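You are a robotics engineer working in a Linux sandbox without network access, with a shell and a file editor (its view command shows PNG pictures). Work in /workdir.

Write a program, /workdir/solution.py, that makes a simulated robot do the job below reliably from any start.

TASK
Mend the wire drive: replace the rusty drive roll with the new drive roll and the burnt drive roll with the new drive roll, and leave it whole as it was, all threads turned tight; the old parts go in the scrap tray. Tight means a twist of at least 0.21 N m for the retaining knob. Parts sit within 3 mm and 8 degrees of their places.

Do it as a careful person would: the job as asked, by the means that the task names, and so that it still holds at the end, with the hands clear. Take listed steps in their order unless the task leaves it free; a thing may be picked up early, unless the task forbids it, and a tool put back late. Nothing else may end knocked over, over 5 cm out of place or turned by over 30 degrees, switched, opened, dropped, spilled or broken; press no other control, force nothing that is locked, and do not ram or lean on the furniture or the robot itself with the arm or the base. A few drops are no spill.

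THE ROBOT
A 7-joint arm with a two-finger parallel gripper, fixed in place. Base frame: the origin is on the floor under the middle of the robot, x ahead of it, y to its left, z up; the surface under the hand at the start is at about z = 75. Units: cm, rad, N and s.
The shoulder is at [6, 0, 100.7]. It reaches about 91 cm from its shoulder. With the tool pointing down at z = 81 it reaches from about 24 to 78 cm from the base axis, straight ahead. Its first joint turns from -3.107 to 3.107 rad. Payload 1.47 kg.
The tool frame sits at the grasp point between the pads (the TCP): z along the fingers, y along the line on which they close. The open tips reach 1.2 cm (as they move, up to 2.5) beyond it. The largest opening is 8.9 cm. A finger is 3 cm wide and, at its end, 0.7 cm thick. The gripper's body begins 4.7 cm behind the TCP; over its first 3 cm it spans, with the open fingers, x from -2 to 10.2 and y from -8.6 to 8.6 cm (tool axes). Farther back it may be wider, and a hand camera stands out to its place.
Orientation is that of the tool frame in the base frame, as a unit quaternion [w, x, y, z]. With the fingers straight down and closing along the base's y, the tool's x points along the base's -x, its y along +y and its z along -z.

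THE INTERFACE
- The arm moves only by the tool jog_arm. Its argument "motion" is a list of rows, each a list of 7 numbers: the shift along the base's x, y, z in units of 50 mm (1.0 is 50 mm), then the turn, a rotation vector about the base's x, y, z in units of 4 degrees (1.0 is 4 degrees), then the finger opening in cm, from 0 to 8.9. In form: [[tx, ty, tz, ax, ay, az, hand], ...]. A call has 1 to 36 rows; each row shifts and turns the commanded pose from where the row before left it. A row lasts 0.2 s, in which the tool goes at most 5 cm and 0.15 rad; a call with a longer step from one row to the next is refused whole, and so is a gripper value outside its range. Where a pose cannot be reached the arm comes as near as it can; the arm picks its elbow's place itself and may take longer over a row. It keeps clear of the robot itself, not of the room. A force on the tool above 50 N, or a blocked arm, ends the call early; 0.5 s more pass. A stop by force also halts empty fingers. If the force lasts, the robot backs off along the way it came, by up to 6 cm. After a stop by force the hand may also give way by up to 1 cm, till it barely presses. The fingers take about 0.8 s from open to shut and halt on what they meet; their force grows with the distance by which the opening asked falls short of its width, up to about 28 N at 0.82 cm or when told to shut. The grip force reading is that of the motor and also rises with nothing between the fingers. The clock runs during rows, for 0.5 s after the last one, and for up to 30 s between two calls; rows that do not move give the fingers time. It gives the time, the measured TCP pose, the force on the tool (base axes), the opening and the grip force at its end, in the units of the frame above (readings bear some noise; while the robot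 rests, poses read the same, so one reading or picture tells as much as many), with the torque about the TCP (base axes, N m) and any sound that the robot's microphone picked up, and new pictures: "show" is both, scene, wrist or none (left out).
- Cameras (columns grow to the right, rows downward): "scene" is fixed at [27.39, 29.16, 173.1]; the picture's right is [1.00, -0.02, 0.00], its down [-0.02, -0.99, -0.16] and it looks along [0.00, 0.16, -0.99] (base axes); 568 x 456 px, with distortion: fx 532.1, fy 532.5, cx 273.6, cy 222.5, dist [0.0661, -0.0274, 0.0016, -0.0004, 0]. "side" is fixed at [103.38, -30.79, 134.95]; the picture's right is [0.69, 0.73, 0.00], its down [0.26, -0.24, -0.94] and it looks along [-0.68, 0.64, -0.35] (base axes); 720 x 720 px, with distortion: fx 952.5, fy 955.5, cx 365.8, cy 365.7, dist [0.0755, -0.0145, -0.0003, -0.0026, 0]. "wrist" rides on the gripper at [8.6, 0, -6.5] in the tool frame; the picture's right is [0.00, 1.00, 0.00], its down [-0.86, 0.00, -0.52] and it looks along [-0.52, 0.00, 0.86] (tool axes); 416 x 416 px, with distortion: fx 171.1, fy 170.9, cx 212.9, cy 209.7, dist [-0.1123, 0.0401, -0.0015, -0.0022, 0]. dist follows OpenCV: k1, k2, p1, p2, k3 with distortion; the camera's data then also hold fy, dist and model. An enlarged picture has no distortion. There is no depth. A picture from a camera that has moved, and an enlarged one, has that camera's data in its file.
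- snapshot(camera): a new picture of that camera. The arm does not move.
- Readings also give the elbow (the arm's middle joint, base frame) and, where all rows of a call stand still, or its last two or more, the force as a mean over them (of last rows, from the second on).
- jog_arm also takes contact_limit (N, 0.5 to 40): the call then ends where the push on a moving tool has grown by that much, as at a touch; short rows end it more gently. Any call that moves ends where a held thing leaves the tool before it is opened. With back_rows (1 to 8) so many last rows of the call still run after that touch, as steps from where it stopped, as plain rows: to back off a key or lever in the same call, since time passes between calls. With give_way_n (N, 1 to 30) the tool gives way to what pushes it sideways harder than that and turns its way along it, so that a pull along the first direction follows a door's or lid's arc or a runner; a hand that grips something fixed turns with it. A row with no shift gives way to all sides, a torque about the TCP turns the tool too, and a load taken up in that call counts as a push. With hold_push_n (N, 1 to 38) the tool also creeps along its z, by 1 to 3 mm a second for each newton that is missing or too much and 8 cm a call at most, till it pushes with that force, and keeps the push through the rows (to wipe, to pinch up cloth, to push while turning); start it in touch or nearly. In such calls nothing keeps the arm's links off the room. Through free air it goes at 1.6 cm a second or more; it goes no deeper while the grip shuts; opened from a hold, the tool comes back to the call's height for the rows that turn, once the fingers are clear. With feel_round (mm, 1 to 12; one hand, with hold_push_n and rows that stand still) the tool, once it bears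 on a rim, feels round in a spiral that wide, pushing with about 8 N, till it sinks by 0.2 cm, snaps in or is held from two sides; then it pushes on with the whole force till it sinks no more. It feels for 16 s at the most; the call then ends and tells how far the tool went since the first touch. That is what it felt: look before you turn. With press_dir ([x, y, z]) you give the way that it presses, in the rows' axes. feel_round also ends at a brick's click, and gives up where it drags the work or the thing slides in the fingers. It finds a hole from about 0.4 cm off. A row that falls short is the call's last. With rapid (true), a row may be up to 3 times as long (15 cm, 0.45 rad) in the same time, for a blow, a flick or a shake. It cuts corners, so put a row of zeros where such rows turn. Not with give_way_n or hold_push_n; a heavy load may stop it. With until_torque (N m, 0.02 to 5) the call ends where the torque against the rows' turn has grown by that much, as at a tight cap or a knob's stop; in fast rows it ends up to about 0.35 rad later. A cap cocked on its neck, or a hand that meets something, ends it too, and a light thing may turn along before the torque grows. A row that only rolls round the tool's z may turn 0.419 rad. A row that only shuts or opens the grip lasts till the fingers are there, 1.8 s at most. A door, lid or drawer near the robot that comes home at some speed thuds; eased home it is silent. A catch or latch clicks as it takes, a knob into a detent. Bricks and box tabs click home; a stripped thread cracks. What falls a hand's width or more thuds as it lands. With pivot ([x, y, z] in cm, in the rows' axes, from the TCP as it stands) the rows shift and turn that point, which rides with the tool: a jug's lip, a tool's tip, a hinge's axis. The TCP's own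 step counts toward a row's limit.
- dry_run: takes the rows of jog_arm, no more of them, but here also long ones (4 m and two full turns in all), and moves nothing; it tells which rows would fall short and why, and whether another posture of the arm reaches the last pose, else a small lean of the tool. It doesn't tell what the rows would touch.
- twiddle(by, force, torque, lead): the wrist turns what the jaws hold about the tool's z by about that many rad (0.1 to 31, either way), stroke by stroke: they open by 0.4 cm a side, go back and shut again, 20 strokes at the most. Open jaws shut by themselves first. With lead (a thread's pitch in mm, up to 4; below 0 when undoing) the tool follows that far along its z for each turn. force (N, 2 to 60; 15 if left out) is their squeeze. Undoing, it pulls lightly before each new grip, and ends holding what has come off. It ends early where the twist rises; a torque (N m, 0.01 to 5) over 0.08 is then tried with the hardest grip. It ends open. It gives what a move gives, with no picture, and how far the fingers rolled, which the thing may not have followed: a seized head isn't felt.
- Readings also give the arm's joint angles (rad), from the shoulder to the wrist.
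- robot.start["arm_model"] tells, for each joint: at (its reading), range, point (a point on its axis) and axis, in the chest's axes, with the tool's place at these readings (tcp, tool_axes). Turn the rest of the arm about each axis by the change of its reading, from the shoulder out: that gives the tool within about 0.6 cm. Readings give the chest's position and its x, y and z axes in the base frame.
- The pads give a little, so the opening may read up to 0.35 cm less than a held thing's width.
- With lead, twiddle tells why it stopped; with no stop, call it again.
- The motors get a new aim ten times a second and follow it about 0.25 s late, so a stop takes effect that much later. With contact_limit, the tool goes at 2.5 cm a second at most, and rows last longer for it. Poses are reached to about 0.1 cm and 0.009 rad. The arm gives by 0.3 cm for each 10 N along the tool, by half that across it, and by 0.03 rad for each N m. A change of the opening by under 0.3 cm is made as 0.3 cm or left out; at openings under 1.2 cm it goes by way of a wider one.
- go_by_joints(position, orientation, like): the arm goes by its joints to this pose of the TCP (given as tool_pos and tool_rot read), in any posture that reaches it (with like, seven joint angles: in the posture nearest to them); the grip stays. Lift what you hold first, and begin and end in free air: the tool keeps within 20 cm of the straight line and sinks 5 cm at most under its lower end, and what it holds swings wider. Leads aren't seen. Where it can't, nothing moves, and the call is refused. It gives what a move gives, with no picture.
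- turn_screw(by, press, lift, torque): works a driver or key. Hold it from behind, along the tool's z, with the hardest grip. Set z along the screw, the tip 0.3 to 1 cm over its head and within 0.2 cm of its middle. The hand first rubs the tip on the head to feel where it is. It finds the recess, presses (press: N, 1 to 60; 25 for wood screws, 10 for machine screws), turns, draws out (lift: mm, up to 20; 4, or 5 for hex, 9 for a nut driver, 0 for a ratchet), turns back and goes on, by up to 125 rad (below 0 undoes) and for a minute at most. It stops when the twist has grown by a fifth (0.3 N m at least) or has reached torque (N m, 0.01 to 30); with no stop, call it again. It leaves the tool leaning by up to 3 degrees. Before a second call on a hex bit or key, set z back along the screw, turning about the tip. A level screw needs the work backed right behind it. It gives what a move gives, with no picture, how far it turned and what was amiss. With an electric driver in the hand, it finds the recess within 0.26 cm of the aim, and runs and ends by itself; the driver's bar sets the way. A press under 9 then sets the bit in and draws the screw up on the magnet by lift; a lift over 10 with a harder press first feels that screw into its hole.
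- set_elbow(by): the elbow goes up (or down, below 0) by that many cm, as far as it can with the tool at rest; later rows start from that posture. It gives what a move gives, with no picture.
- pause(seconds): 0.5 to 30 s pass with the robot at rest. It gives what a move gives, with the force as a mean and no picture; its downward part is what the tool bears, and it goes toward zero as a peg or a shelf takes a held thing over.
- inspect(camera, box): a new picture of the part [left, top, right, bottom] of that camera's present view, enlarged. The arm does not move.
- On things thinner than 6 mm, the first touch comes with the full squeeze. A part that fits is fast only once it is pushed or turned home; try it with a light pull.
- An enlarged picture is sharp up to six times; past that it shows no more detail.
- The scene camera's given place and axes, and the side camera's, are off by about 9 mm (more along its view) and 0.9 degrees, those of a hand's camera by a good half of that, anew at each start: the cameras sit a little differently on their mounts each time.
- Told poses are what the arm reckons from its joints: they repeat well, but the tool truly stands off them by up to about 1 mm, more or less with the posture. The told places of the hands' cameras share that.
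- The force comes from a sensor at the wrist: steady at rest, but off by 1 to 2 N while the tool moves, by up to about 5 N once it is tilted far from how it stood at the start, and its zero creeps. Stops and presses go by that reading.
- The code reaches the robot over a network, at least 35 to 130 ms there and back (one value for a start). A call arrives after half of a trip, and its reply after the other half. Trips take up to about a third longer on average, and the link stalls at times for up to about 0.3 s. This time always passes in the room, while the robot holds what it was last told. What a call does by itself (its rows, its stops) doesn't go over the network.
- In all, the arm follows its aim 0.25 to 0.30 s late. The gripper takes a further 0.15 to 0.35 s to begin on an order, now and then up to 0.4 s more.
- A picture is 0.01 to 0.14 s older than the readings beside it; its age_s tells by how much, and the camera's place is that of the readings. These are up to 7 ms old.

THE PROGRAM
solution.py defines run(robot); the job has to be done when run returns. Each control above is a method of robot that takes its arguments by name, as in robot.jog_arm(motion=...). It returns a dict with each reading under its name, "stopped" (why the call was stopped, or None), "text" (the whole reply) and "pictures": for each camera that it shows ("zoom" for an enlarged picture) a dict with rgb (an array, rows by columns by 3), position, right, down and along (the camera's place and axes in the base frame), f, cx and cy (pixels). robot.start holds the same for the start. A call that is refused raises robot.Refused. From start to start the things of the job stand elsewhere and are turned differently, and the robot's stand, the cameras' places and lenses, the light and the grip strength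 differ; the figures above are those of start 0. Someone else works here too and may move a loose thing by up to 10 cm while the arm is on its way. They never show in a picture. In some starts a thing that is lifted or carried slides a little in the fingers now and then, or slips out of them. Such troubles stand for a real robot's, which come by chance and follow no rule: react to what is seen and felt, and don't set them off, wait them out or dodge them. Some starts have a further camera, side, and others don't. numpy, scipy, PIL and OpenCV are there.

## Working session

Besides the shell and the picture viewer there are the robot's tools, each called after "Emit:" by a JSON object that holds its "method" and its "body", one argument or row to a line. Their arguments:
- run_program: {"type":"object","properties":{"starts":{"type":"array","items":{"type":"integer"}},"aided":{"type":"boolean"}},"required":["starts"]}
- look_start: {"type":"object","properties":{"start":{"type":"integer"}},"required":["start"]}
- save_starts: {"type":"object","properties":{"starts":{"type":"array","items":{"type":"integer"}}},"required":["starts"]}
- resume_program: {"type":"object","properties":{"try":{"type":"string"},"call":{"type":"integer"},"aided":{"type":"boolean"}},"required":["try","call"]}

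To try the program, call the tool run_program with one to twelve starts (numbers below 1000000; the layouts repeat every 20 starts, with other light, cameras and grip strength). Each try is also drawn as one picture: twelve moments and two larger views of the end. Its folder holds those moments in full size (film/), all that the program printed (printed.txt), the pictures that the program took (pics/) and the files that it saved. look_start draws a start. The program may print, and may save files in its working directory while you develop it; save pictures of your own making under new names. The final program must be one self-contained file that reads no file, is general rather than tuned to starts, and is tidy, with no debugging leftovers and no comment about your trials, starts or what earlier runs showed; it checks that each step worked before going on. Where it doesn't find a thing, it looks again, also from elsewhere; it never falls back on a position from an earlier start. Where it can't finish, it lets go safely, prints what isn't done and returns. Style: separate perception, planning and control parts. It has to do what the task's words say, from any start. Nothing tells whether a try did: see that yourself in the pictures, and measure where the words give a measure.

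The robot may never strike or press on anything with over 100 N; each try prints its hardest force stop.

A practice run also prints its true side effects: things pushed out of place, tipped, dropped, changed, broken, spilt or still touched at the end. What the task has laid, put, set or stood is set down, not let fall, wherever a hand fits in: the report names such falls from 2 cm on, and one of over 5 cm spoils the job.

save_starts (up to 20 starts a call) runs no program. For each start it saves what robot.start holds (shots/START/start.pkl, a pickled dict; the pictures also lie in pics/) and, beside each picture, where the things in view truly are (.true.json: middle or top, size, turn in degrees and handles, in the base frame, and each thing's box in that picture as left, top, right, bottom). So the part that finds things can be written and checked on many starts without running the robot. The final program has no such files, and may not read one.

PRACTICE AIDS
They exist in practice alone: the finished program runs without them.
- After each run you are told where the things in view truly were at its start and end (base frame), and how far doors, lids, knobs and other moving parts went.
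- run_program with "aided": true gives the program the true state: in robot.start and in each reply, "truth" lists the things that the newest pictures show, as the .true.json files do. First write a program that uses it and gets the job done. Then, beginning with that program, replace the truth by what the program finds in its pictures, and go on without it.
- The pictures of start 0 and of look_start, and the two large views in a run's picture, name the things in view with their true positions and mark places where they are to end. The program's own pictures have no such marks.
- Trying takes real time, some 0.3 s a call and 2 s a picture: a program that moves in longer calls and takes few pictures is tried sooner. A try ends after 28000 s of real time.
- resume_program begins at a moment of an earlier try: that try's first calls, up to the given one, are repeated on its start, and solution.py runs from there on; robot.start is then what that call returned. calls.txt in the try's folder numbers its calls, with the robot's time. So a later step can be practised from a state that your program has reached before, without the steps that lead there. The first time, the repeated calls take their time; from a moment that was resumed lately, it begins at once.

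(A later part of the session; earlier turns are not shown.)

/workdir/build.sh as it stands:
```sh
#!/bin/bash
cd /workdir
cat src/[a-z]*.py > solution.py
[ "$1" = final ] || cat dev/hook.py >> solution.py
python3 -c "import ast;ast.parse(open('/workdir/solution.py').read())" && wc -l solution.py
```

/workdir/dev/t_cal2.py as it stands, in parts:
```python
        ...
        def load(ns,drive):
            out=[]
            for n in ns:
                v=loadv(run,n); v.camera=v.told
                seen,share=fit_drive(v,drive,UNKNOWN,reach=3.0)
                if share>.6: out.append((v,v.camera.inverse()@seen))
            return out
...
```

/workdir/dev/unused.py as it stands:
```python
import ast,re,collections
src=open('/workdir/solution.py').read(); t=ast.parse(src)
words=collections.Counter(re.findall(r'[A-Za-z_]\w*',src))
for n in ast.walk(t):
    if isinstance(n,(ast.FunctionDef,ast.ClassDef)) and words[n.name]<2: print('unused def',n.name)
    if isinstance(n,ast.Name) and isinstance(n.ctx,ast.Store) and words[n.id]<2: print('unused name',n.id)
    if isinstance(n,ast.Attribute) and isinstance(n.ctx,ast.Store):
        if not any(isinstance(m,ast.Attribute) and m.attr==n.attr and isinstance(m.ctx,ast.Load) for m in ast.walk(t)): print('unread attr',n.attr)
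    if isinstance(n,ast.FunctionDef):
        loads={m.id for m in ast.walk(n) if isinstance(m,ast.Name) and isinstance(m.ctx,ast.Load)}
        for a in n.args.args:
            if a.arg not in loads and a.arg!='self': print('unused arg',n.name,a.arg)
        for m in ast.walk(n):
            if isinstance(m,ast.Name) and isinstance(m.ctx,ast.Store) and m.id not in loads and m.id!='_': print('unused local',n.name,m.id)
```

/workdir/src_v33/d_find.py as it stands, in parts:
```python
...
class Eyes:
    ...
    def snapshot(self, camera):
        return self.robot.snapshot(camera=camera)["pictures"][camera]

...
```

```bash
cd /workdir && python3 - <<'EOF'
import pickle,numpy as np
for s in range(20):
    d=pickle.load(open(f'shots/{s}/start.pkl','rb'))
    print(s,d['chest position'],d['tool_pos'],d['arm_model']['joints'][1]['point'] if isinstance(d['arm_model'],dict) and 'joints' in d['arm_model'] else '', list(d['pictures']))
EOF
./build.sh final; python3 dev/unused.py; grep -n "#" solution.py | grep -v "# ---"; grep -n -i "open(\|pickle\|truth\|debug\|start [0-9]\|trial" solution.py
```

```text
0 [-0.01, 0.0, 100.69] [2.66, 47.86, 104.14]  ['scene', 'wrist', 'side']
1 [0.01, -0.0, 100.69] [23.48, 35.49, 103.78]  ['scene', 'wrist', 'side']
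2 [-0.01, -0.01, 100.7] [43.79, 30.55, 104.86]  ['scene', 'wrist', 'side']
3 [0.01, -0.0, 100.71] [0.66, 43.53, 108.7]  ['scene', 'wrist', 'side']
4 [-0.03, -0.0, 100.71] [25.39, 34.37, 107.37]  ['scene', 'wrist', 'side']
5 [0.0, 0.01, 100.7] [-6.48, 44.65, 107.54]  ['scene', 'wrist', 'side']
6 [-0.01, 0.0, 100.7] [34.26, 12.98, 113.56]  ['scene', 'wrist', 'side']
7 [-0.0, -0.0, 100.7] [37.63, 10.85, 111.11]  ['scene', 'wrist', 'side']
8 [-0.01, 0.0, 100.69] [12.68, 50.88, 110.3]  ['scene', 'wrist', 'side']
9 [-0.02, -0.01, 100.68] [7.12, 37.63, 108.55]  ['scene', 'wrist', 'side']
10 [0.01, 0.03, 100.71] [41.35, 33.72, 105.37]  ['scene', 'wrist', 'side']
11 [-0.01, 0.02, 100.71] [19.37, 33.52, 106.69]  ['scene', 'wrist', 'side']
12 [0.01, 0.0, 100.71] [46.42, 16.12, 105.45]  ['scene', 'wrist', 'side']
13 [-0.01, 0.01, 100.69] [5.36, 38.34, 107.72]  ['scene', 'wrist', 'side']
14 [-0.0, -0.01, 100.71] [27.36, 38.92, 109.03]  ['scene', 'wrist', 'side']
15 [-0.02, 0.0, 100.72] [-17.56, 35.0, 109.81]  ['scene', 'wrist', 'side']
16 [0.0, 0.01, 100.69] [42.78, 31.94, 102.91]  ['scene', 'wrist', 'side']
17 [0.01, 0.02, 100.71] [-0.94, 37.09, 110.75]  ['scene', 'wrist', 'side']
18 [0.0, 0.01, 100.71] [-8.36, 36.6, 109.12]  ['scene', 'wrist', 'side']
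19 [0.01, 0.0, 100.71] [6.37, 41.4, 108.74]  ['scene', 'wrist', 'side']
2046 solution.py
unused def __matmul__
unused def __call__
unused def __add__
unused def __len__
15:# Geometry
206:# Models: the hand, the wire drive, its loose parts and the tray
325:# The drive's frame lies midway between the two shafts at the height of the gears' top faces,
326:# with x along the wire and y towards the pressure rollers.
420:# Perception: pictures and the fitting of outlines to them
597:# Perception: finding the things
969:# Planning
1310:# Control
1476:# The job
1533:    # Finding the drive and the tray
1623:    # Finding loose parts
1717:    # Picking up and setting down
1871:    # Work at a shaft
1958:    # The four steps; each takes up from where its last try left off
2020:    # Leaving the bench
```

Emit:
{"method": "run_program", "body": {
  "starts": [100,101,103,106,108,110,112,114,115,116,118,119]
}}

```text
start 100: the program ran to its end; ended at 1225 s after 320 calls; force stops 0; side effects: none; picture: runs/034_start100/film.png
truly, at the start (base frame, cm): new drive roll middle [11.8, 41.4, 74.7], turned 65.0 degrees; new drive roll middle [11.7, 60.4, 75.7], turned 58.0 degrees; retaining knob middle [22.3, 52.3, 83.6], turned 0.0 degrees; retaining knob middle [30.7, 52.3, 83.6], turned 0.0 degrees; rusty drive roll middle [22.3, 52.3, 81.5], turned 0.0 degrees; burnt drive roll middle [30.7, 52.3, 81.5], turned 0.0 degrees; scrap tray top [44.1, 56.0, 75.4], turned 0.0 degrees
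truly, at the end (base frame, cm): new drive roll middle [22.3, 52.3, 81.5], turned 60.0 degrees; new drive roll middle [30.7, 52.3, 81.5], turned -180.0 degrees; retaining knob middle [22.3, 52.3, 83.6], turned 33.0 degrees; retaining knob middle [30.7, 52.3, 83.6], turned 29.0 degrees; rusty drive roll middle [44.0, 58.9, 76.1], turned 70.0 degrees; burnt drive roll middle [44.0, 53.3, 76.1], turned -60.0 degrees; scrap tray top [44.1, 56.0, 75.4], turned 0.0 degrees; wire drive middle [26.5, 56.5, 79.8], turned 0.0 degrees; scrap tray middle [44.1, 56.0, 76.2], turned 0.0 degrees; red float middle [3.3, 53.5, 75.9], turned 0.0 degrees; red valve knob middle [0.2, 48.0, 75.9], turned 0.0 degrees; tube cover middle [2.5, 64.0, 80.1], turned 0.0 degrees; hose tail middle [-0.7, 58.0, 77.5], turned 0.0 degrees; wire drive leaflet middle [28.5, 79.2, 87.3], turned 0.0 degrees; bracket top middle [59.2, 44.5, 76.3], turned 90.0 degrees; bracket web middle [59.2, 59.0, 78.1], turned 90.0 degrees

start 101: the program ran to its end; ended at 1224 s after 314 calls; force stops 0; side effects: none; picture: runs/034_start101/film.png
truly, at the start (base frame, cm): new drive roll middle [3.8, 67.9, 75.7], turned 73.0 degrees; new drive roll middle [6.1, 57.8, 75.6], turned -159.0 degrees; retaining knob middle [22.3, 62.3, 83.6], turned 0.0 degrees; retaining knob middle [30.7, 62.3, 83.6], turned 0.0 degrees; rusty drive roll middle [22.3, 62.3, 81.5], turned 0.0 degrees; burnt drive roll middle [30.7, 62.3, 81.5], turned 0.0 degrees; scrap tray top [44.1, 66.0, 75.4], turned 0.0 degrees
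truly, at the end (base frame, cm): new drive roll middle [30.7, 62.3, 81.5], turned 120.0 degrees; new drive roll middle [22.3, 62.3, 81.5], turned 120.0 degrees; retaining knob middle [22.3, 62.3, 83.6], turned -34.0 degrees; retaining knob middle [30.7, 62.3, 83.6], turned 11.0 degrees; rusty drive roll middle [43.8, 69.0, 76.1], turned -80.0 degrees; burnt drive roll middle [44.1, 63.0, 76.1], turned -90.0 degrees; scrap tray top [44.1, 66.0, 75.4], turned 0.0 degrees; wire drive middle [26.5, 66.5, 79.8], turned 0.0 degrees; scrap tray middle [44.1, 66.0, 76.2], turned 0.0 degrees; red float middle [3.3, 63.5, 75.9], turned 0.0 degrees; red valve knob middle [0.2, 58.0, 75.9], turned 0.0 degrees; tube cover middle [2.5, 74.0, 80.1], turned 0.0 degrees; hose tail middle [-0.7, 68.0, 77.5], turned 0.0 degrees; wire drive leaflet middle [28.8, 89.4, 87.3], turned 1.0 degrees; bracket top middle [59.2, 54.5, 76.3], turned 90.0 degrees; bracket web middle [59.2, 69.0, 78.1], turned 90.0 degrees

start 103: the program ran to its end; ended at 1183 s after 308 calls; force stops 0; side effects: none; picture: runs/034_start103/film.png
truly, at the start (base frame, cm): new drive roll middle [16.2, 46.9, 75.2], turned 46.0 degrees; new drive roll middle [9.3, 59.9, 75.7], turned -111.0 degrees; retaining knob middle [22.3, 57.3, 83.6], turned 0.0 degrees; retaining knob middle [30.7, 57.3, 83.6], turned 0.0 degrees; rusty drive roll middle [22.3, 57.3, 81.5], turned 0.0 degrees; burnt drive roll middle [30.7, 57.3, 81.5], turned 0.0 degrees; scrap tray top [44.1, 61.0, 75.4], turned 0.0 degrees; red valve knob middle [0.2, 53.0, 75.9], turned 0.0 degrees; red float middle [3.3, 58.5, 75.9], turned 0.0 degrees; hose tail middle [-0.7, 63.0, 77.5], turned 0.0 degrees; tube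 cover middle [2.5, 69.0, 80.1], turned 0.0 degrees; wire drive middle [26.5, 61.5, 79.8], turned 0.0 degrees; flow tube middle [-4.0, 69.8, 79.2], turned 0.0 degrees; flow meter block middle [-15.0, 58.0, 78.3], turned 0.0 degrees; pressure gauge middle [-15.0, 69.5, 77.5], turned 0.0 degrees; sintered filter middle [-21.2, 67.0, 75.9], turned 0.0 degrees
truly, at the end (base frame, cm): new drive roll middle [30.7, 57.3, 81.5], turned 60.0 degrees; new drive roll middle [22.3, 57.3, 81.5], turned -60.0 degrees; retaining knob middle [22.3, 57.3, 83.6], turned 17.0 degrees; retaining knob middle [30.7, 57.3, 83.6], turned 34.0 degrees; rusty drive roll middle [43.9, 64.2, 76.1], turned -70.0 degrees; burnt drive roll middle [44.0, 58.4, 76.1], turned -60.0 degrees; scrap tray top [44.1, 61.0, 75.4], turned 0.0 degrees; wire drive middle [26.5, 61.5, 79.8], turned 0.0 degrees; scrap tray middle [44.1, 61.0, 76.2], turned 0.0 degrees; red float middle [3.3, 58.5, 75.9], turned 0.0 degrees; red valve knob middle [0.2, 53.0, 75.9], turned 0.0 degrees; tube cover middle [2.5, 69.0, 80.1], turned 0.0 degrees; hose tail middle [-0.7, 63.0, 77.5], turned 0.0 degrees; wire drive leaflet middle [28.5, 84.2, 87.3], turned 0.0 degrees; bracket top middle [59.2, 49.5, 76.3], turned 90.0 degrees; bracket web middle [59.2, 64.0, 78.1], turned 90.0 degrees

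start 106: the program ran to its end; ended at 1299 s after 359 calls; force stops 0; side effects: none; picture: runs/034_start106/film.png
truly, at the start (base frame, cm): new drive roll middle [28.1, 29.1, 75.7], turned -46.0 degrees; new drive roll middle [32.0, 35.6, 75.5], turned 38.0 degrees; retaining knob middle [38.6, 21.2, 83.6], turned -45.0 degrees; retaining knob middle [44.5, 15.3, 83.6], turned -45.0 degrees; rusty drive roll middle [38.6, 21.2, 81.5], turned -45.0 degrees; burnt drive roll middle [44.5, 15.3, 81.5], turned -45.0 degrees; scrap tray top [56.6, 8.4, 75.4], turned -45.0 degrees; bracket top middle [59.2, -10.4, 76.3], turned 45.0 degrees; scrap tray middle [56.6, 8.4, 76.2], turned -45.0 degrees; wire drive middle [44.5, 21.2, 79.8], turned -45.0 degrees; bracket web middle [69.4, -0.1, 78.1], turned 45.0 degrees; bracket foot middle [68.4, -13.9, 76.3], turned 45.0 degrees
truly, at the end (base frame, cm): new drive roll middle [38.6, 21.2, 81.5], turned 135.0 degrees; new drive roll middle [44.5, 15.2, 81.5], turned -45.0 degrees; retaining knob middle [38.6, 21.2, 83.6], turned 125.0 degrees; retaining knob middle [44.5, 15.3, 83.6], turned -14.0 degrees; rusty drive roll middle [58.8, 10.7, 76.1], turned -110.0 degrees; burnt drive roll middle [54.6, 6.6, 76.1], turned -100.0 degrees; scrap tray top [56.6, 8.4, 75.4], turned -45.0 degrees; wire drive middle [44.5, 21.2, 79.8], turned -45.0 degrees; scrap tray middle [56.6, 8.4, 76.2], turned -45.0 degrees; red float middle [26.0, 35.5, 75.9], turned -45.0 degrees; red valve knob middle [19.9, 33.8, 75.9], turned -45.0 degrees; tube cover middle [32.9, 43.5, 80.1], turned -45.0 degrees; hose tail middle [26.4, 41.5, 77.5], turned -45.0 degrees; wire drive leaflet middle [62.0, 35.8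, 87.3], turned -45.0 degrees; bracket top middle [59.2, -10.4, 76.3], turned 45.0 degrees; bracket web middle [69.4, -0.1, 78.1], turned 45.0 degrees
the new drive roll needs a new grip; trying again
the new drive roll needs a new grip; trying again

start 108: the program ran to its end; ended at 1194 s after 309 calls; force stops 0; side effects: none; picture: runs/034_start108/film.png
truly, at the start (base frame, cm): new drive roll middle [0.3, 42.9, 75.5], turned 170.0 degrees; new drive roll middle [1.9, 56.3, 75.7], turned -125.0 degrees; retaining knob middle [12.3, 52.3, 83.6], turned 0.0 degrees; retaining knob middle [20.7, 52.3, 83.6], turned 0.0 degrees; rusty drive roll middle [12.3, 52.3, 81.5], turned 0.0 degrees; burnt drive roll middle [20.7, 52.3, 81.5], turned 0.0 degrees; scrap tray top [34.1, 56.0, 75.4], turned 0.0 degrees; wire drive middle [16.5, 56.5, 79.8], turned 0.0 degrees; scrap tray middle [34.1, 56.0, 76.2], turned 0.0 degrees; bracket top middle [49.2, 44.5, 76.3], turned 90.0 degrees; bracket web middle [49.2, 59.0, 78.1], turned 90.0 degrees
truly, at the end (base frame, cm): new drive roll middle [20.7, 52.3, 81.5], turned 180.0 degrees; new drive roll middle [12.3, 52.3, 81.5], turned 120.0 degrees; retaining knob middle [12.3, 52.3, 83.6], turned 166.0 degrees; retaining knob middle [20.7, 52.3, 83.6], turned 32.0 degrees; rusty drive roll middle [34.2, 59.3, 76.1], turned -70.0 degrees; burnt drive roll middle [34.1, 53.4, 76.1], turned -60.0 degrees; scrap tray top [34.1, 56.0, 75.4], turned 0.0 degrees; wire drive middle [16.5, 56.5, 79.8], turned 0.0 degrees; scrap tray middle [34.1, 56.0, 76.2], turned 0.0 degrees; red float middle [-6.7, 53.5, 75.9], turned 0.0 degrees; red valve knob middle [-9.8, 48.0, 75.9], turned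 0.0 degrees; tube cover middle [-7.5, 64.0, 80.1], turned 0.0 degrees; hose tail middle [-10.7, 58.0, 77.5], turned 0.0 degrees; wire drive leaflet middle [18.5, 79.2, 87.3], turned 0.0 degrees; bracket top middle [49.2, 44.5, 76.3], turned 90.0 degrees; bracket web middle [49.2, 59.0, 78.1], turned 90.0 degrees

start 110: the program ran to its end; ended at 1287 s after 357 calls; force stops 0; side effects: none; picture: runs/034_start110/film.png
truly, at the start (base frame, cm): new drive roll middle [13.0, 42.2, 75.3], turned -82.0 degrees; new drive roll middle [1.4, 46.6, 75.7], turned 58.0 degrees; retaining knob middle [17.3, 52.3, 83.6], turned 0.0 degrees; retaining knob middle [25.7, 52.3, 83.6], turned 0.0 degrees; rusty drive roll middle [17.3, 52.3, 81.5], turned 0.0 degrees; burnt drive roll middle [25.7, 52.3, 81.5], turned 0.0 degrees; scrap tray top [39.1, 56.0, 75.4], turned 0.0 degrees; wire drive middle [21.5, 56.5, 79.8], turned 0.0 degrees; tube cover middle [-2.5, 64.0, 80.1], turned 0.0 degrees; red float middle [-1.7, 53.5, 75.9], turned 0.0 degrees; hose tail middle [-5.7, 58.0, 77.5], turned 0.0 degrees; red valve knob middle [-4.8, 48.0, 75.9], turned 0.0 degrees; wire drive leaflet middle [23.5, 79.2, 87.3], turned 0.0 degrees; flow tube middle [-9.0, 64.8, 79.2], turned 0.0 degrees
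truly, at the end (base frame, cm): new drive roll middle [25.7, 52.3, 81.5], turned -60.0 degrees; new drive roll middle [17.4, 52.3, 81.5], turned -60.0 degrees; retaining knob middle [17.3, 52.3, 83.6], turned -10.0 degrees; retaining knob middle [25.7, 52.3, 83.6], turned -10.0 degrees; rusty drive roll middle [38.8, 59.0, 76.1], turned -60.0 degrees; burnt drive roll middle [38.8, 53.3, 76.1], turned -60.0 degrees; scrap tray top [39.1, 56.0, 75.4], turned 0.0 degrees; wire drive middle [21.5, 56.5, 79.8], turned 0.0 degrees; scrap tray middle [39.1, 56.0, 76.2], turned 0.0 degrees; red float middle [-1.7, 53.5, 75.9], turned 0.0 degrees; red valve knob middle [-4.8, 48.0, 75.9], turned 0.0 degrees; tube cover middle [-2.5, 64.0, 80.1], turned 0.0 degrees; hose tail middle [-5.7, 58.0, 77.5], turned 0.0 degrees; wire drive leaflet middle [23.5, 79.2, 87.3], turned 0.0 degrees; bracket top middle [54.2, 44.5, 76.3], turned 90.0 degrees; bracket web middle [54.2, 59.0, 78.1], turned 90.0 degrees
the new drive roll slipped out of the fingers; trying again

start 112: the program ran to its end; ended at 1261 s after 337 calls; force stops 0; side effects: none; picture: runs/034_start112/film.png
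truly, at the start (base frame, cm): new drive roll middle [25.7, 31.3, 75.5], turned -52.0 degrees; new drive roll middle [35.9, 37.8, 75.7], turned -119.0 degrees; retaining knob middle [42.1, 24.7, 83.6], turned -45.0 degrees; retaining knob middle [48.1, 18.8, 83.6], turned -45.0 degrees; rusty drive roll middle [42.1, 24.7, 81.5], turned -45.0 degrees; burnt drive roll middle [48.1, 18.8, 81.5], turned -45.0 degrees; scrap tray top [60.2, 11.9, 75.4], turned -45.0 degrees; bracket top middle [62.7, -6.9, 76.3], turned 45.0 degrees; bracket foot middle [71.9, -10.4, 76.3], turned 45.0 degrees
truly, at the end (base frame, cm): new drive roll middle [48.1, 18.8, 81.5], turned 75.0 degrees; new drive roll middle [42.2, 24.7, 81.5], turned 135.0 degrees; retaining knob middle [42.1, 24.7, 83.6], turned -10.0 degrees; retaining knob middle [48.1, 18.8, 83.6], turned -79.0 degrees; rusty drive roll middle [62.4, 14.2, 76.1], turned -110.0 degrees; burnt drive roll middle [58.2, 10.0, 76.1], turned 50.0 degrees; scrap tray top [60.2, 11.9, 75.4], turned -45.0 degrees; wire drive middle [48.1, 24.7, 79.8], turned -45.0 degrees; scrap tray middle [60.2, 11.9, 76.2], turned -45.0 degrees; red float middle [29.6, 39.0, 75.9], turned -45.0 degrees; red valve knob middle [23.5, 37.3, 75.9], turned -45.0 degrees; tube cover middle [36.4, 47.0, 80.1], turned -45.0 degrees; hose tail middle [29.9, 45.0, 77.5], turned -45.0 degrees; wire drive leaflet middle [65.5, 39.1, 87.3], turned -46.0 degrees; bracket top middle [62.7, -6.9, 76.3], turned 45.0 degrees; bracket web middle [73.0, 3.4, 78.1], turned 45.0 degrees
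the new drive roll needs a new grip; trying again

start 114: the program ran to its end; ended at 1502 s after 454 calls; force stops 0; side effects: none; picture: runs/034_start114/film.png
truly, at the start (base frame, cm): new drive roll middle [17.3, 52.0, 75.7], turned -84.0 degrees; new drive roll middle [14.4, 65.0, 75.7], turned -129.0 degrees; retaining knob middle [27.3, 52.3, 83.6], turned 0.0 degrees; retaining knob middle [35.7, 52.3, 83.6], turned 0.0 degrees; rusty drive roll middle [27.3, 52.3, 81.5], turned 0.0 degrees; burnt drive roll middle [35.7, 52.3, 81.5], turned 0.0 degrees; scrap tray top [49.1, 56.0, 75.4], turned 0.0 degrees; tube cover middle [7.5, 64.0, 80.1], turned 0.0 degrees; hose tail middle [4.3, 58.0, 77.5], turned 0.0 degrees; flow tube middle [1.0, 64.8, 79.2], turned 0.0 degrees; red float middle [8.3, 53.5, 75.9], turned 0.0 degrees; red valve knob middle [5.2, 48.0, 75.9], turned 0.0 degrees; flow meter block middle [-10.0, 53.0, 78.3], turned 0.0 degrees; pressure gauge middle [-10.0, 64.5, 77.5], turned 0.0 degrees; flow meter leaflet middle [-10.0, 79.2, 87.3], turned 0.0 degrees; sintered filter middle [-16.2, 62.0, 75.9], turned 0.0 degrees
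truly, at the end (base frame, cm): new drive roll middle [27.3, 52.3, 81.5], turned -120.0 degrees; new drive roll middle [35.7, 52.3, 81.5], turned 180.0 degrees; retaining knob middle [27.3, 52.3, 83.6], turned 15.0 degrees; retaining knob middle [35.7, 52.3, 83.6], turned 34.0 degrees; rusty drive roll middle [48.8, 59.0, 76.1], turned -70.0 degrees; burnt drive roll middle [49.0, 53.2, 76.1], turned -60.0 degrees; scrap tray top [49.1, 56.0, 75.4], turned 0.0 degrees; wire drive middle [31.5, 56.5, 79.8], turned 0.0 degrees; scrap tray middle [49.1, 56.0, 76.2], turned 0.0 degrees; red float middle [8.3, 53.5, 75.9], turned 0.0 degrees; red valve knob middle [5.2, 48.0, 75.9], turned 0.0 degrees; tube cover middle [7.5, 64.0, 80.1], turned 0.0 degrees; hose tail middle [4.3, 58.0, 77.5], turned 0.0 degrees; wire drive leaflet middle [33.5, 79.2, 87.3], turned 0.0 degrees; bracket top middle [64.2, 44.5, 76.3], turned 90.0 degrees; bracket web middle [64.2, 59.0, 78.1], turned 90.0 degrees
the new drive roll slipped out of the fingers; trying again
the fingers met something beside the drive roll; trying again
the new drive roll needs a new grip; trying again
the new drive roll needs a new grip; trying again

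start 115: the program ran to its end; ended at 1222 s after 315 calls; force stops 0; side effects: none; picture: runs/034_start115/film.png
truly, at the start (base frame, cm): new drive roll middle [8.5, 46.9, 75.2], turned 139.0 degrees; new drive roll middle [0.9, 64.8, 75.7], turned 151.0 degrees; retaining knob middle [12.3, 57.3, 83.6], turned 0.0 degrees; retaining knob middle [20.7, 57.3, 83.6], turned 0.0 degrees; rusty drive roll middle [12.3, 57.3, 81.5], turned 0.0 degrees; burnt drive roll middle [20.7, 57.3, 81.5], turned 0.0 degrees; scrap tray top [34.1, 61.0, 75.4], turned 0.0 degrees; wire drive middle [16.5, 61.5, 79.8], turned 0.0 degrees; scrap tray middle [34.1, 61.0, 76.2], turned 0.0 degrees; bracket top middle [49.2, 49.5, 76.3], turned 90.0 degrees; bracket web middle [49.2, 64.0, 78.1], turned 90.0 degrees
truly, at the end (base frame, cm): new drive roll middle [20.7, 57.3, 81.5], turned 120.0 degrees; new drive roll middle [12.3, 57.3, 81.5], turned -60.0 degrees; retaining knob middle [12.3, 57.3, 83.6], turned 33.0 degrees; retaining knob middle [20.7, 57.3, 83.6], turned -16.0 degrees; rusty drive roll middle [33.9, 63.9, 76.1], turned -60.0 degrees; burnt drive roll middle [34.1, 58.3, 76.1], turned -60.0 degrees; scrap tray top [34.1, 61.0, 75.4], turned 0.0 degrees; wire drive middle [16.5, 61.5, 79.8], turned 0.0 degrees; scrap tray middle [34.1, 61.0, 76.2], turned 0.0 degrees; red float middle [-6.7, 58.5, 75.9], turned 0.0 degrees; red valve knob middle [-9.8, 53.0, 75.9], turned 0.0 degrees; tube cover middle [-7.5, 69.0, 80.1], turned 0.0 degrees; hose tail middle [-10.7, 63.0, 77.5], turned 0.0 degrees; wire drive leaflet middle [18.5, 84.2, 87.3], turned 0.0 degrees; bracket top middle [49.2, 49.5, 76.3], turned 90.0 degrees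; bracket web middle [49.2, 64.0, 78.1], turned 90.0 degrees

start 116: the program ran to its end; ended at 1222 s after 316 calls; force stops 0; side effects: none; picture: runs/034_start116/film.png
truly, at the start (base frame, cm): new drive roll middle [12.4, 47.4, 75.6], turned 92.0 degrees; new drive roll middle [37.8, 37.8, 75.4], turned 68.0 degrees; retaining knob middle [27.3, 47.3, 83.6], turned 0.0 degrees; retaining knob middle [35.7, 47.3, 83.6], turned 0.0 degrees; rusty drive roll middle [27.3, 47.3, 81.5], turned 0.0 degrees; burnt drive roll middle [35.7, 47.3, 81.5], turned 0.0 degrees; scrap tray top [49.1, 51.0, 75.4], turned 0.0 degrees
truly, at the end (base frame, cm): new drive roll middle [27.3, 47.3, 81.5], turned 180.0 degrees; new drive roll middle [35.7, 47.3, 81.5], turned 60.0 degrees; retaining knob middle [27.3, 47.3, 83.6], turned 35.0 degrees; retaining knob middle [35.7, 47.3, 83.6], turned 19.0 degrees; rusty drive roll middle [49.0, 54.1, 76.1], turned -70.0 degrees; burnt drive roll middle [48.9, 48.2, 76.1], turned -60.0 degrees; scrap tray top [49.1, 51.0, 75.4], turned 0.0 degrees; wire drive middle [31.5, 51.5, 79.8], turned 0.0 degrees; scrap tray middle [49.1, 51.0, 76.2], turned 0.0 degrees; red float middle [8.3, 48.5, 75.9], turned 0.0 degrees; red valve knob middle [5.2, 43.0, 75.9], turned 0.0 degrees; tube cover middle [7.5, 59.0, 80.1], turned 0.0 degrees; hose tail middle [4.3, 53.0, 77.5], turned 0.0 degrees; wire drive leaflet middle [33.5, 74.2, 87.3], turned 0.0 degrees; bracket top middle [64.2, 39.5, 76.3], turned 90.0 degrees; bracket web middle [64.2, 54.0, 78.1], turned 90.0 degrees

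start 118: the program ran to its end; ended at 1196 s after 313 calls; force stops 0; side effects: none; picture: runs/034_start118/film.png
truly, at the start (base frame, cm): new drive roll middle [21.4, 41.8, 75.2], turned -165.0 degrees; new drive roll middle [14.4, 46.2, 75.7], turned -84.0 degrees; retaining knob middle [27.3, 52.3, 83.6], turned 0.0 degrees; retaining knob middle [35.7, 52.3, 83.6], turned 0.0 degrees; rusty drive roll middle [27.3, 52.3, 81.5], turned 0.0 degrees; burnt drive roll middle [35.7, 52.3, 81.5], turned 0.0 degrees; scrap tray top [49.1, 56.0, 75.4], turned 0.0 degrees; wire drive middle [31.5, 56.5, 79.8], turned 0.0 degrees; red float middle [8.3, 53.5, 75.9], turned 0.0 degrees; tube cover middle [7.5, 64.0, 80.1], turned 0.0 degrees; red valve knob middle [5.2, 48.0, 75.9], turned 0.0 degrees; hose tail middle [4.3, 58.0, 77.5], turned 0.0 degrees; flow tube middle [1.0, 64.8, 79.2], turned 0.0 degrees; wire drive leaflet middle [33.5, 79.2, 87.3], turned 0.0 degrees; scrap tray middle [49.1, 56.0, 76.2], turned 0.0 degrees; flow meter block middle [-10.0, 53.0, 78.3], turned 0.0 degrees
truly, at the end (base frame, cm): new drive roll middle [35.7, 52.3, 81.5], turned -180.0 degrees; new drive roll middle [27.3, 52.3, 81.5], turned 0.0 degrees; retaining knob middle [27.3, 52.3, 83.6], turned -10.0 degrees; retaining knob middle [35.7, 52.3, 83.6], turned -12.0 degrees; rusty drive roll middle [48.9, 59.2, 76.1], turned -70.0 degrees; burnt drive roll middle [49.0, 53.3, 76.1], turned -60.0 degrees; scrap tray top [49.1, 56.0, 75.4], turned 0.0 degrees; wire drive middle [31.5, 56.5, 79.8], turned 0.0 degrees; scrap tray middle [49.1, 56.0, 76.2], turned 0.0 degrees; red float middle [8.3, 53.5, 75.9], turned 0.0 degrees; red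 valve knob middle [5.2, 48.0, 75.9], turned 0.0 degrees; tube cover middle [7.5, 64.0, 80.1], turned 0.0 degrees; hose tail middle [4.3, 58.0, 77.5], turned 0.0 degrees; wire drive leaflet middle [33.5, 79.2, 87.3], turned 0.0 degrees; bracket top middle [64.2, 44.5, 76.3], turned 90.0 degrees; bracket web middle [64.2, 59.0, 78.1], turned 90.0 degrees

start 119: the program ran to its end; ended at 1236 s after 317 calls; force stops 0; side effects: none; picture: runs/034_start119/film.png
truly, at the start (base frame, cm): new drive roll middle [11.3, 60.5, 75.7], turned 10.0 degrees; new drive roll middle [12.4, 70.5, 75.7], turned -75.0 degrees; retaining knob middle [22.3, 62.3, 83.6], turned 0.0 degrees; retaining knob middle [30.7, 62.3, 83.6], turned 0.0 degrees; rusty drive roll middle [22.3, 62.3, 81.5], turned 0.0 degrees; burnt drive roll middle [30.7, 62.3, 81.5], turned 0.0 degrees; scrap tray top [44.1, 66.0, 75.4], turned 0.0 degrees; red valve knob middle [0.2, 58.0, 75.9], turned 0.0 degrees; red float middle [3.3, 63.5, 75.9], turned 0.0 degrees; hose tail middle [-0.7, 68.0, 77.5], turned 0.0 degrees; flow meter block middle [-15.0, 63.0, 78.3], turned 0.0 degrees; tube cover middle [2.5, 74.0, 80.1], turned 0.0 degrees; flow tube middle [-4.0, 74.8, 79.2], turned 0.0 degrees
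truly, at the end (base frame, cm): new drive roll middle [30.7, 62.3, 81.5], turned -60.0 degrees; new drive roll middle [22.3, 62.3, 81.5], turned 0.0 degrees; retaining knob middle [22.3, 62.3, 83.6], turned -39.0 degrees; retaining knob middle [30.7, 62.3, 83.6], turned 6.0 degrees; rusty drive roll middle [43.8, 69.1, 76.1], turned -79.0 degrees; burnt drive roll middle [44.1, 63.1, 76.1], turned -90.0 degrees; scrap tray top [44.1, 66.0, 75.4], turned 0.0 degrees; wire drive middle [26.5, 66.5, 79.8], turned 0.0 degrees; scrap tray middle [44.1, 66.0, 76.2], turned 0.0 degrees; red float middle [3.3, 63.5, 75.9], turned 0.0 degrees; red valve knob middle [0.2, 58.0, 75.9], turned 0.0 degrees; tube cover middle [2.5, 74.0, 80.1], turned 0.0 degrees; hose tail middle [-0.7, 68.0, 77.5], turned 0.0 degrees; wire drive leaflet middle [28.5, 89.2, 87.3], turned 0.0 degrees; bracket top middle [59.2, 54.5, 76.3], turned 90.0 degrees; bracket web middle [59.2, 69.0, 78.1], turned 90.0 degrees
```

View /workdir/runs/034_start114/film.png

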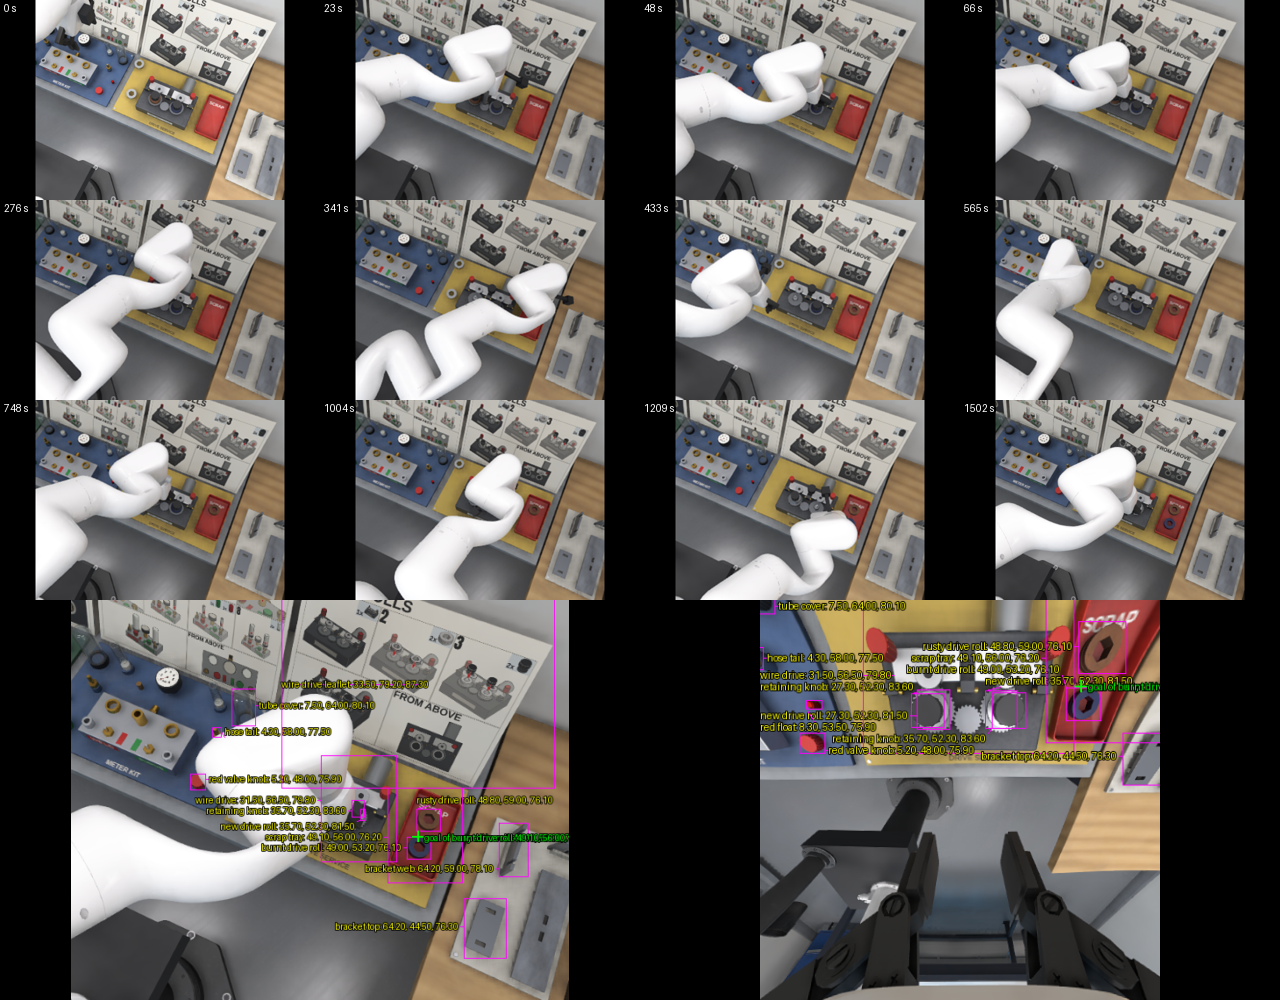

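```bash
cd /workdir && cp solution.py solution_final_034.py && ls runs/034_start114 && grep -n -i -A6 "twiddle" runs/034_start114/calls.txt | cut -c1-220 | head -40; echo; for d in runs/033_*; do echo -n "$d: "; awk '/> mount_knob/{f=1;m=0} /> take_off_knob|> scrap_roll/{if(f)printf "%.2f ",m; f=0} f&&/ arm /{for(i=1;i<=NF;i++) if($i=="Mz"&&$(i+1)>m)m=$(i+1)} END{print ""}' $d/log.txt; done
```

```text
calls.txt
film
film.png
pics
printed.txt
solution.py
44:44 135.6 s twiddle
45:45 198.1 s twiddle
46:46 260.2 s twiddle
47-47 262.6 s jog_arm
48-48 269.2 s jog_arm
49-49 270.7 s jog_arm
50-50 270.7 s inspect
51-51 270.9 s inspect
52-52 273.7 s jog_arm
--
271:271 747.7 s twiddle
272:272 812.3 s twiddle
273:273 847.2 s twiddle
274-274 848.9 s jog_arm
275-275 850.1 s jog_arm
276-276 851.3 s jog_arm
277-277 852.5 s jog_arm
278-278 854.0 s jog_arm
279-279 855.8 s jog_arm
--
293:293 939.6 s twiddle
294:294 1004.0 s twiddle
295:295 1066.2 s twiddle
296-296 1068.7 s jog_arm
297-297 1073.8 s jog_arm
298-298 1075.2 s jog_arm
299-299 1075.3 s inspect
300-300 1075.5 s inspect
301-301 1078.6 s jog_arm
--
431:431 1376.3 s twiddle
432:432 1440.6 s twiddle
433:433 1476.2 s twiddle
434-434 1477.8 s jog_arm
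435-435 1479.1 s jog_arm
436-436 1480.3 s jog_arm
437-437 1481.5 s jog_arm
438-438 1483.0 s jog_arm
439-439 1484.8 s jog_arm

runs/033_start51: 0.52 0.25 
runs/033_start53: 0.32 0.42 
runs/033_start54: 0.34 0.27 
runs/033_start55: 0.25 0.31 
runs/033_start56: 0.27 0.32 
runs/033_start57: 0.25 0.40 
runs/033_start58: 0.32 0.40 
runs/033_start59: 0.29 0.35 
runs/033_start61: 0.33 0.26 
runs/033_start66: 0.26 0.25 
runs/033_start67: 0.25 0.31 
runs/033_start72: 0.31 0.24 
```

```bash
cd /workdir && for s in 51 53 57 72; do echo "== $s"; grep -A22 "torque" runs/033_start$s/log.txt | grep " arm \|sound\|crack" | cut -c1-210 | head -26; done; grep -il "crack" runs/0[23]*/log.txt | head
```

```text
== 51
 625.0    arm [22.37 57.29 85.73 y70.0 t0.8] w 4.4 g 0.0 F [0.2, 0.2, 0.0] Mz 0.01 j 0.93 0.44 0.25 the twist at the wrist rose to the torque asked for
 626.6    arm [22.38 57.29 85.73 y70.0 t0.8] w 2.92 g 28.3 F [0.2, 1.8, 0.0] Mz -0.08 j 0.93 0.44 0.25 
 627.9    arm [22.38 57.29 85.73 y69.9 t0.8] w 2.92 g 27.4 F [1.1, 0.5, 0.0] Mz -0.04 j 0.93 0.44 0.25 
 629.2    arm [22.38 57.28 85.73 y69.7 t0.6] w 2.92 g 27.9 F [0.9, 0.8, 0.0] Mz 0.04 j 0.93 0.44 0.26 
 630.5    arm [22.38 57.28 85.73 y69.1 t0.6] w 2.92 g 27.5 F [0.8, 0.4, 0.0] Mz 0.08 j 0.93 0.44 0.26 
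 631.7    arm [22.38 57.28 85.73 y68.6 t1.0] w 2.92 g 27.7 F [1.3, 0.1, -0.2] Mz 0.2 j 0.93 0.44 0.27 
 633.0    arm [22.38 57.28 85.73 y68.1 t0.7] w 2.92 g 27.5 F [0.4, -0.2, 0.0] Mz 0.1 j 0.94 0.43 0.28 
 634.3    arm [22.38 57.28 85.73 y67.6 t0.7] w 2.92 g 27.7 F [0.2, 0.0, 0.3] Mz 0.52 j 0.94 0.43 0.29 
 635.8    arm [22.38 57.28 85.73 y67.0 t0.7] w 4.4 g 0.1 F [0.1, 0.3, 0.0] Mz 0.0 j 0.94 0.43 0.3 
 637.6    arm [22.36 57.24 88.26 y67.0 t0.7] w 4.4 g 0.1 F [0.4, 0.4, 0.0] Mz 0.0 j 0.93 0.44 0.29 
 639.3    arm [22.41 57.24 89.28 y67.0 t0.7] w 4.4 g 0.0 F [0.3, 0.1, 0.0] Mz 0.0 j 0.93 0.45 0.28 
 641.5    arm [26.53 55.32 90.74 y89.8 t0.4] w 4.4 g 0.1 F [0.5, 0.4, 0.0] Mz 0.0 j 0.81 0.51 -0.18 
1259.7    arm [30.84 57.26 85.61 y-38.1 t0.7] w 4.4 g 0.0 F [0.4, -0.2, 0.0] Mz -0.01 j 1.13 0.05 1.84 the twist at the wrist rose to the torque asked for
1261.3    arm [30.84 57.26 85.61 y-38.1 t0.7] w 2.96 g 27.2 F [1.1, 1.2, -0.1] Mz -0.14 j 1.13 0.05 1.85 
1262.6    arm [30.85 57.26 85.61 y-38.3 t0.7] w 2.96 g 28.4 F [-0.4, -1.5, 1.4] Mz 0.25 j 1.12 0.05 1.84 
1264.5    arm [30.85 57.25 85.60 y-38.3 t0.7] w 4.4 g 0.0 F [0.3, -0.2, 0.1] Mz -0.01 j 1.12 0.05 1.85 
1266.4    arm [30.86 57.22 88.13 y-38.4 t1.0] w 4.4 g 0.2 F [0.4, -0.3, 0.1] Mz 0.0 j 1.12 0.05 1.84 
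1268.1    arm [30.86 57.25 89.26 y-38.4 t1.0] w 4.4 g 0.1 F [0.4, -0.3, 0.2] Mz 0.0 j 1.12 0.05 1.84 
1272.9    arm [26.54 55.31 90.77 y89.7 t0.1] w 4.4 g 0.1 F [0.3, -0.3, 0.0] Mz -0.01 j 0.85 0.46 -0.2 
== 53
 668.0    arm [22.32 57.24 85.60 y72.4 t0.3] w 4.4 g 0.1 F [-0.1, -1.8, 0.0] Mz 0.02 j 0.93 0.45 0.21 the twist at the wrist rose to the torque asked for
 669.7    arm [22.31 57.24 85.61 y72.5 t0.3] w 2.94 g 28.1 F [0.5, -1.3, 0.0] Mz -0.08 j 0.93 0.45 0.21 
 671.0    arm [22.32 57.24 85.61 y72.0 t0.3] w 2.94 g 28.2 F [-1.4, -2.2, 0.4] Mz 0.21 j 0.93 0.45 0.21 
 672.2    arm [22.31 57.24 85.60 y71.8 t0.2] w 2.94 g 27.9 F [-0.6, -1.7, -0.1] Mz 0.1 j 0.93 0.45 0.22 
 673.5    arm [22.31 57.24 85.60 y71.0 t0.3] w 2.94 g 27.5 F [0.8, -1.7, 0.1] Mz 0.19 j 0.93 0.45 0.24 
 674.8    arm [22.31 57.24 85.60 y70.8 t0.2] w 2.94 g 28.0 F [-0.2, -2.0, 0.0] Mz -0.01 j 0.93 0.45 0.24 
 676.0    arm [22.31 57.23 85.59 y70.0 t0.2] w 2.91 g 28.0 F [-0.3, -1.8, -0.1] Mz 0.13 j 0.93 0.45 0.25 
 677.3    arm [22.31 57.23 85.59 y69.8 t0.3] w 2.91 g 28.2 F [0.9, -2.0, 0.0] Mz 0.03 j 0.93 0.45 0.26 
 678.6    arm [22.31 57.23 85.59 y69.2 t0.3] w 2.91 g 27.6 F [0.9, -1.7, -0.1] Mz 0.08 j 0.93 0.44 0.26 
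 679.9    arm [22.31 57.23 85.59 y68.7 t0.2] w 2.91 g 27.9 F [0.5, -1.7, -0.2] Mz 0.32 j 0.93 0.44 0.27 
 681.3    arm [22.31 57.23 85.59 y68.1 t0.2] w 4.4 g 0.0 F [-0.2, -1.7, -0.1] Mz 0.01 j 0.94 0.44 0.28 
 683.2    arm [22.32 57.20 88.04 y68.1 t0.2] w 4.4 g 0.0 F [-0.2, -1.9, -0.5] Mz 0.02 j 0.93 0.45 0.27 
1258.5    arm [30.74 57.29 85.55 y64.8 t0.3] w 4.4 g 0.2 F [-0.3, -1.0, -0.5] Mz 0.01 j 0.88 0.38 0.18 the twist at the wrist rose to the torque asked for
1260.1    arm [30.74 57.29 85.55 y64.8 t0.3] w 2.91 g 27.7 F [0.7, -1.5, -0.8] Mz -0.14 j 0.88 0.38 0.18 
1261.4    arm [30.74 57.29 85.55 y64.8 t0.2] w 2.91 g 27.5 F [0.9, -0.9, -0.8] Mz 0.0 j 0.88 0.38 0.18 
1262.7    arm [30.74 57.29 85.55 y64.4 t0.2] w 2.91 g 28.4 F [-0.2, -0.6, -0.5] Mz 0.16 j 0.88 0.38 0.19 
1264.0    arm [30.74 57.28 85.55 y63.9 t0.4] w 2.91 g 28.4 F [-0.2, -1.2, -0.6] Mz 0.42 j 0.88 0.37 0.2 
1265.6    arm [30.75 57.28 85.55 y63.3 t0.3] w 4.4 g 0.1 F [-0.5, -1.0, -0.7] Mz 0.01 j 0.88 0.37 0.2 
1267.5    arm [30.75 57.28 88.05 y63.3 t0.3] w 4.4 g 0.0 F [-0.3, -1.1, -0.7] Mz 0.01 j 0.88 0.38 0.2 
1269.2    arm [30.73 57.29 89.23 y63.3 t0.3] w 4.4 g 0.0 F [-0.4, -0.8, -0.5] Mz 0.01 j 0.88 0.38 0.19 
1271.2    arm [26.54 55.27 90.77 y90.2 t0.3] w 4.4 g 0.0 F [-0.3, -0.7, -0.5] Mz 0.03 j 0.81 0.5 -0.2 
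== 57
 598.7    arm [27.28 52.21 85.46 y67.6 t0.6] w 4.4 g 0.0 F [0.4, 0.2, 0.1] Mz -0.01 j 0.79 0.46 0.17 the twist at the wrist rose to the torque asked for
 600.3    arm [27.28 52.21 85.47 y67.6 t0.6] w 2.94 g 27.7 F [0.8, 1.5, 0.0] Mz -0.04 j 0.79 0.46 0.17 
 601.5    arm [27.28 52.21 85.47 y67.4 t0.7] w 2.94 g 27.9 F [0.8, -1.3, 1.4] Mz 0.1 j 0.79 0.46 0.17 
 602.9    arm [27.28 52.21 85.47 y67.2 t0.5] w 2.94 g 28.1 F [0.1, -1.5, 1.3] Mz 0.22 j 0.79 0.46 0.18 
 604.0    arm [27.28 52.21 85.47 y66.3 t0.6] w 2.94 g 27.7 F [0.5, 0.0, 0.5] Mz 0.25 j 0.79 0.45 0.19 
 605.4    arm [27.29 52.21 85.47 y65.9 t0.5] w 4.4 g 0.0 F [0.6, 0.1, 0.1] Mz -0.01 j 0.79 0.45 0.2 
 607.2    arm [27.31 52.25 87.97 y65.9 t0.5] w 4.4 g 0.2 F [0.6, -0.1, 0.0] Mz -0.01 j 0.78 0.46 0.18 
 608.8    arm [27.32 52.30 89.24 y65.9 t0.5] w 4.4 g 0.0 F [0.6, 0.0, 0.1] Mz -0.01 j 0.78 0.47 0.18 
 610.8    arm [31.54 50.31 90.75 y90.0 t0.1] w 4.4 g 0.0 F [0.5, 0.1, 0.3] Mz -0.01 j 0.65 0.52 -0.31 
1176.0    arm [35.71 52.26 85.56 y64.4 t0.7] w 4.4 g 0.1 F [0.7, 0.4, 0.0] Mz 0.0 j 0.76 0.37 0.08 the twist at the wrist rose to the torque asked for
1177.5    arm [35.71 52.26 85.57 y64.4 t0.8] w 2.91 g 28.1 F [0.4, 0.4, -0.2] Mz 0.17 j 0.76 0.37 0.07 
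1178.7    arm [35.71 52.26 85.57 y64.2 t0.8] w 2.91 g 27.5 F [2.0, 1.9, 0.0] Mz 0.03 j 0.76 0.37 0.08 
1179.9    arm [35.71 52.26 85.57 y63.5 t0.9] w 2.91 g 28.2 F [0.1, 0.1, 0.5] Mz 0.4 j 0.76 0.36 0.09 
1181.3    arm [35.71 52.26 85.56 y63.3 t0.9] w 4.4 g 0.1 F [0.6, 0.4, 0.2] Mz -0.01 j 0.76 0.36 0.09 
1183.1    arm [35.69 52.30 88.04 y63.3 t0.9] w 4.4 g 0.0 F [0.6, 0.2, -0.2] Mz 0.0 j 0.76 0.37 0.08 
1184.6    arm [35.70 52.29 89.19 y63.3 t0.9] w 4.4 g 0.0 F [0.6, 0.2, 0.0] Mz -0.01 j 0.76 0.38 0.08 
1186.6    arm [31.59 50.23 90.74 y89.8 t0.3] w 4.4 g 0.0 F [0.6, 0.2, 0.0] Mz 0.0 j 0.68 0.48 -0.32 
== 72
 665.8    arm [42.08 24.69 85.35 y85.6 t0.5] w 4.39 g 0.1 F [-0.4, 0.1, -0.2] Mz 0.0 j 0.28 0.32 -0.89 the twist at the wrist rose to the torque asked for
 667.4    arm [42.09 24.69 85.37 y85.6 t0.5] w 2.95 g 28.0 F [-1.1, 0.2, 0.2] Mz 0.08 j 0.28 0.32 -0.89 
 668.6    arm [42.09 24.69 85.36 y85.5 t0.5] w 2.95 g 28.5 F [1.1, 1.1, -0.1] Mz 0.22 j 0.28 0.32 -0.88 
 669.8    arm [42.09 24.69 85.36 y85.1 t0.5] w 2.95 g 28.0 F [2.2, 0.9, -0.6] Mz 0.31 j 0.28 0.32 -0.87 
 671.2    arm [42.09 24.70 85.36 y84.5 t0.4] w 4.39 g 0.0 F [-0.2, -0.1, -0.4] Mz -0.01 j 0.28 0.32 -0.86 
 673.0    arm [42.07 24.70 87.89 y84.5 t0.4] w 4.39 g 0.1 F [-0.4, 0.0, -0.2] Mz -0.01 j 0.28 0.32 -0.88 
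 674.6    arm [42.06 24.72 89.14 y84.5 t0.4] w 4.39 g 0.1 F [-0.5, 0.1, 0.2] Mz -0.01 j 0.28 0.32 -0.89 
 677.0    arm [43.65 20.33 90.69 y44.8 t0.2] w 4.39 g 0.1 F [-0.3, 0.0, -0.3] Mz -0.01 j 0.22 0.28 -0.3 
1281.8    arm [48.00 18.73 85.54 y86.2 t0.2] w 4.39 g 0.0 F [-1.0, 0.4, -0.3] Mz -0.01 j 0.15 0.27 -1.06 the twist at the wrist rose to the torque asked for
1283.4    arm [48.00 18.73 85.55 y86.2 t0.2] w 2.95 g 27.7 F [-0.7, -0.2, 0.5] Mz -0.06 j 0.15 0.27 -1.06 
1284.6    arm [48.00 18.73 85.55 y86.1 t0.2] w 2.95 g 28.1 F [-1.0, 0.3, -0.1] Mz 0.24 j 0.15 0.27 -1.05 
1286.0    arm [48.00 18.73 85.54 y85.5 t0.2] w 4.39 g 0.0 F [-0.7, -0.1, -0.3] Mz -0.02 j 0.15 0.27 -1.04 
1287.8    arm [48.04 18.72 88.03 y85.5 t0.2] w 4.39 g 0.1 F [-0.9, 0.6, -0.7] Mz 0.0 j 0.15 0.27 -1.06 
1289.4    arm [48.02 18.73 89.09 y85.5 t0.2] w 4.39 g 0.1 F [-0.9, 0.2, -0.8] Mz 0.0 j 0.14 0.27 -1.06 
1291.8    arm [43.64 20.33 90.64 y44.9 t0.3] w 4.39 g 0.1 F [-1.0, 0.6, -0.6] Mz 0.0 j 0.18 0.31 -0.31 
```

```bash
cd /workdir && cat > solution.py <<'EOF'
import numpy as np
from scipy.spatial.transform import Rotation
def yaw(r):
    w,x,y,z=r["tool_rot"]; R=Rotation.from_quat([x,y,z,w]).as_matrix(); return np.degrees(np.arctan2(R[1,0],R[0,0]))
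def knobs(r):
    return [(t['centre'][0],t.get('turn',t.get('turned'))) for t in r.get('truth',[]) if 'knob' in t['name'] and 'retain' in t['name']] if isinstance(r.get('truth'),list) else r.get('truth')
def run(robot):
    print(robot.start['text'][:600])
    r=robot.snapshot(camera='wrist'); print(str([t for t in r['truth'] if 'retaining' in str(t)])[:700])
    op=2.6
    r=robot.jog_arm(motion=[[0,0,0,0,0,0,op]]*3); print(r['text'])
    for i in range(14):
        ms=[robot.pause(seconds=0.5) for _ in range(6)]
        m=[x['moment'][2] for x in ms]
        s=robot.snapshot(camera='wrist')
        print(i,'yaw %.2f'%yaw(ms[-1]),'w',ms[-1]['gripper_width'],'g',ms[-1]['grip_force'],'Mz %.3f sd %.3f'%(np.mean(m),np.std(m)),[{k:v for k,v in t.items() if 'turn' in k or 'yaw' in k} for t in s['truth'] if 'retaining' in str(t)])
        robot.jog_arm(motion=[[0,0,0,0,0,-0.125,op]]+[[0,0,0,0,0,0,op]]*2)
    robot.jog_arm(motion=[[0,0,0,0,0,0,4.4]]*3)
EOF
```

```text
(no output)
```

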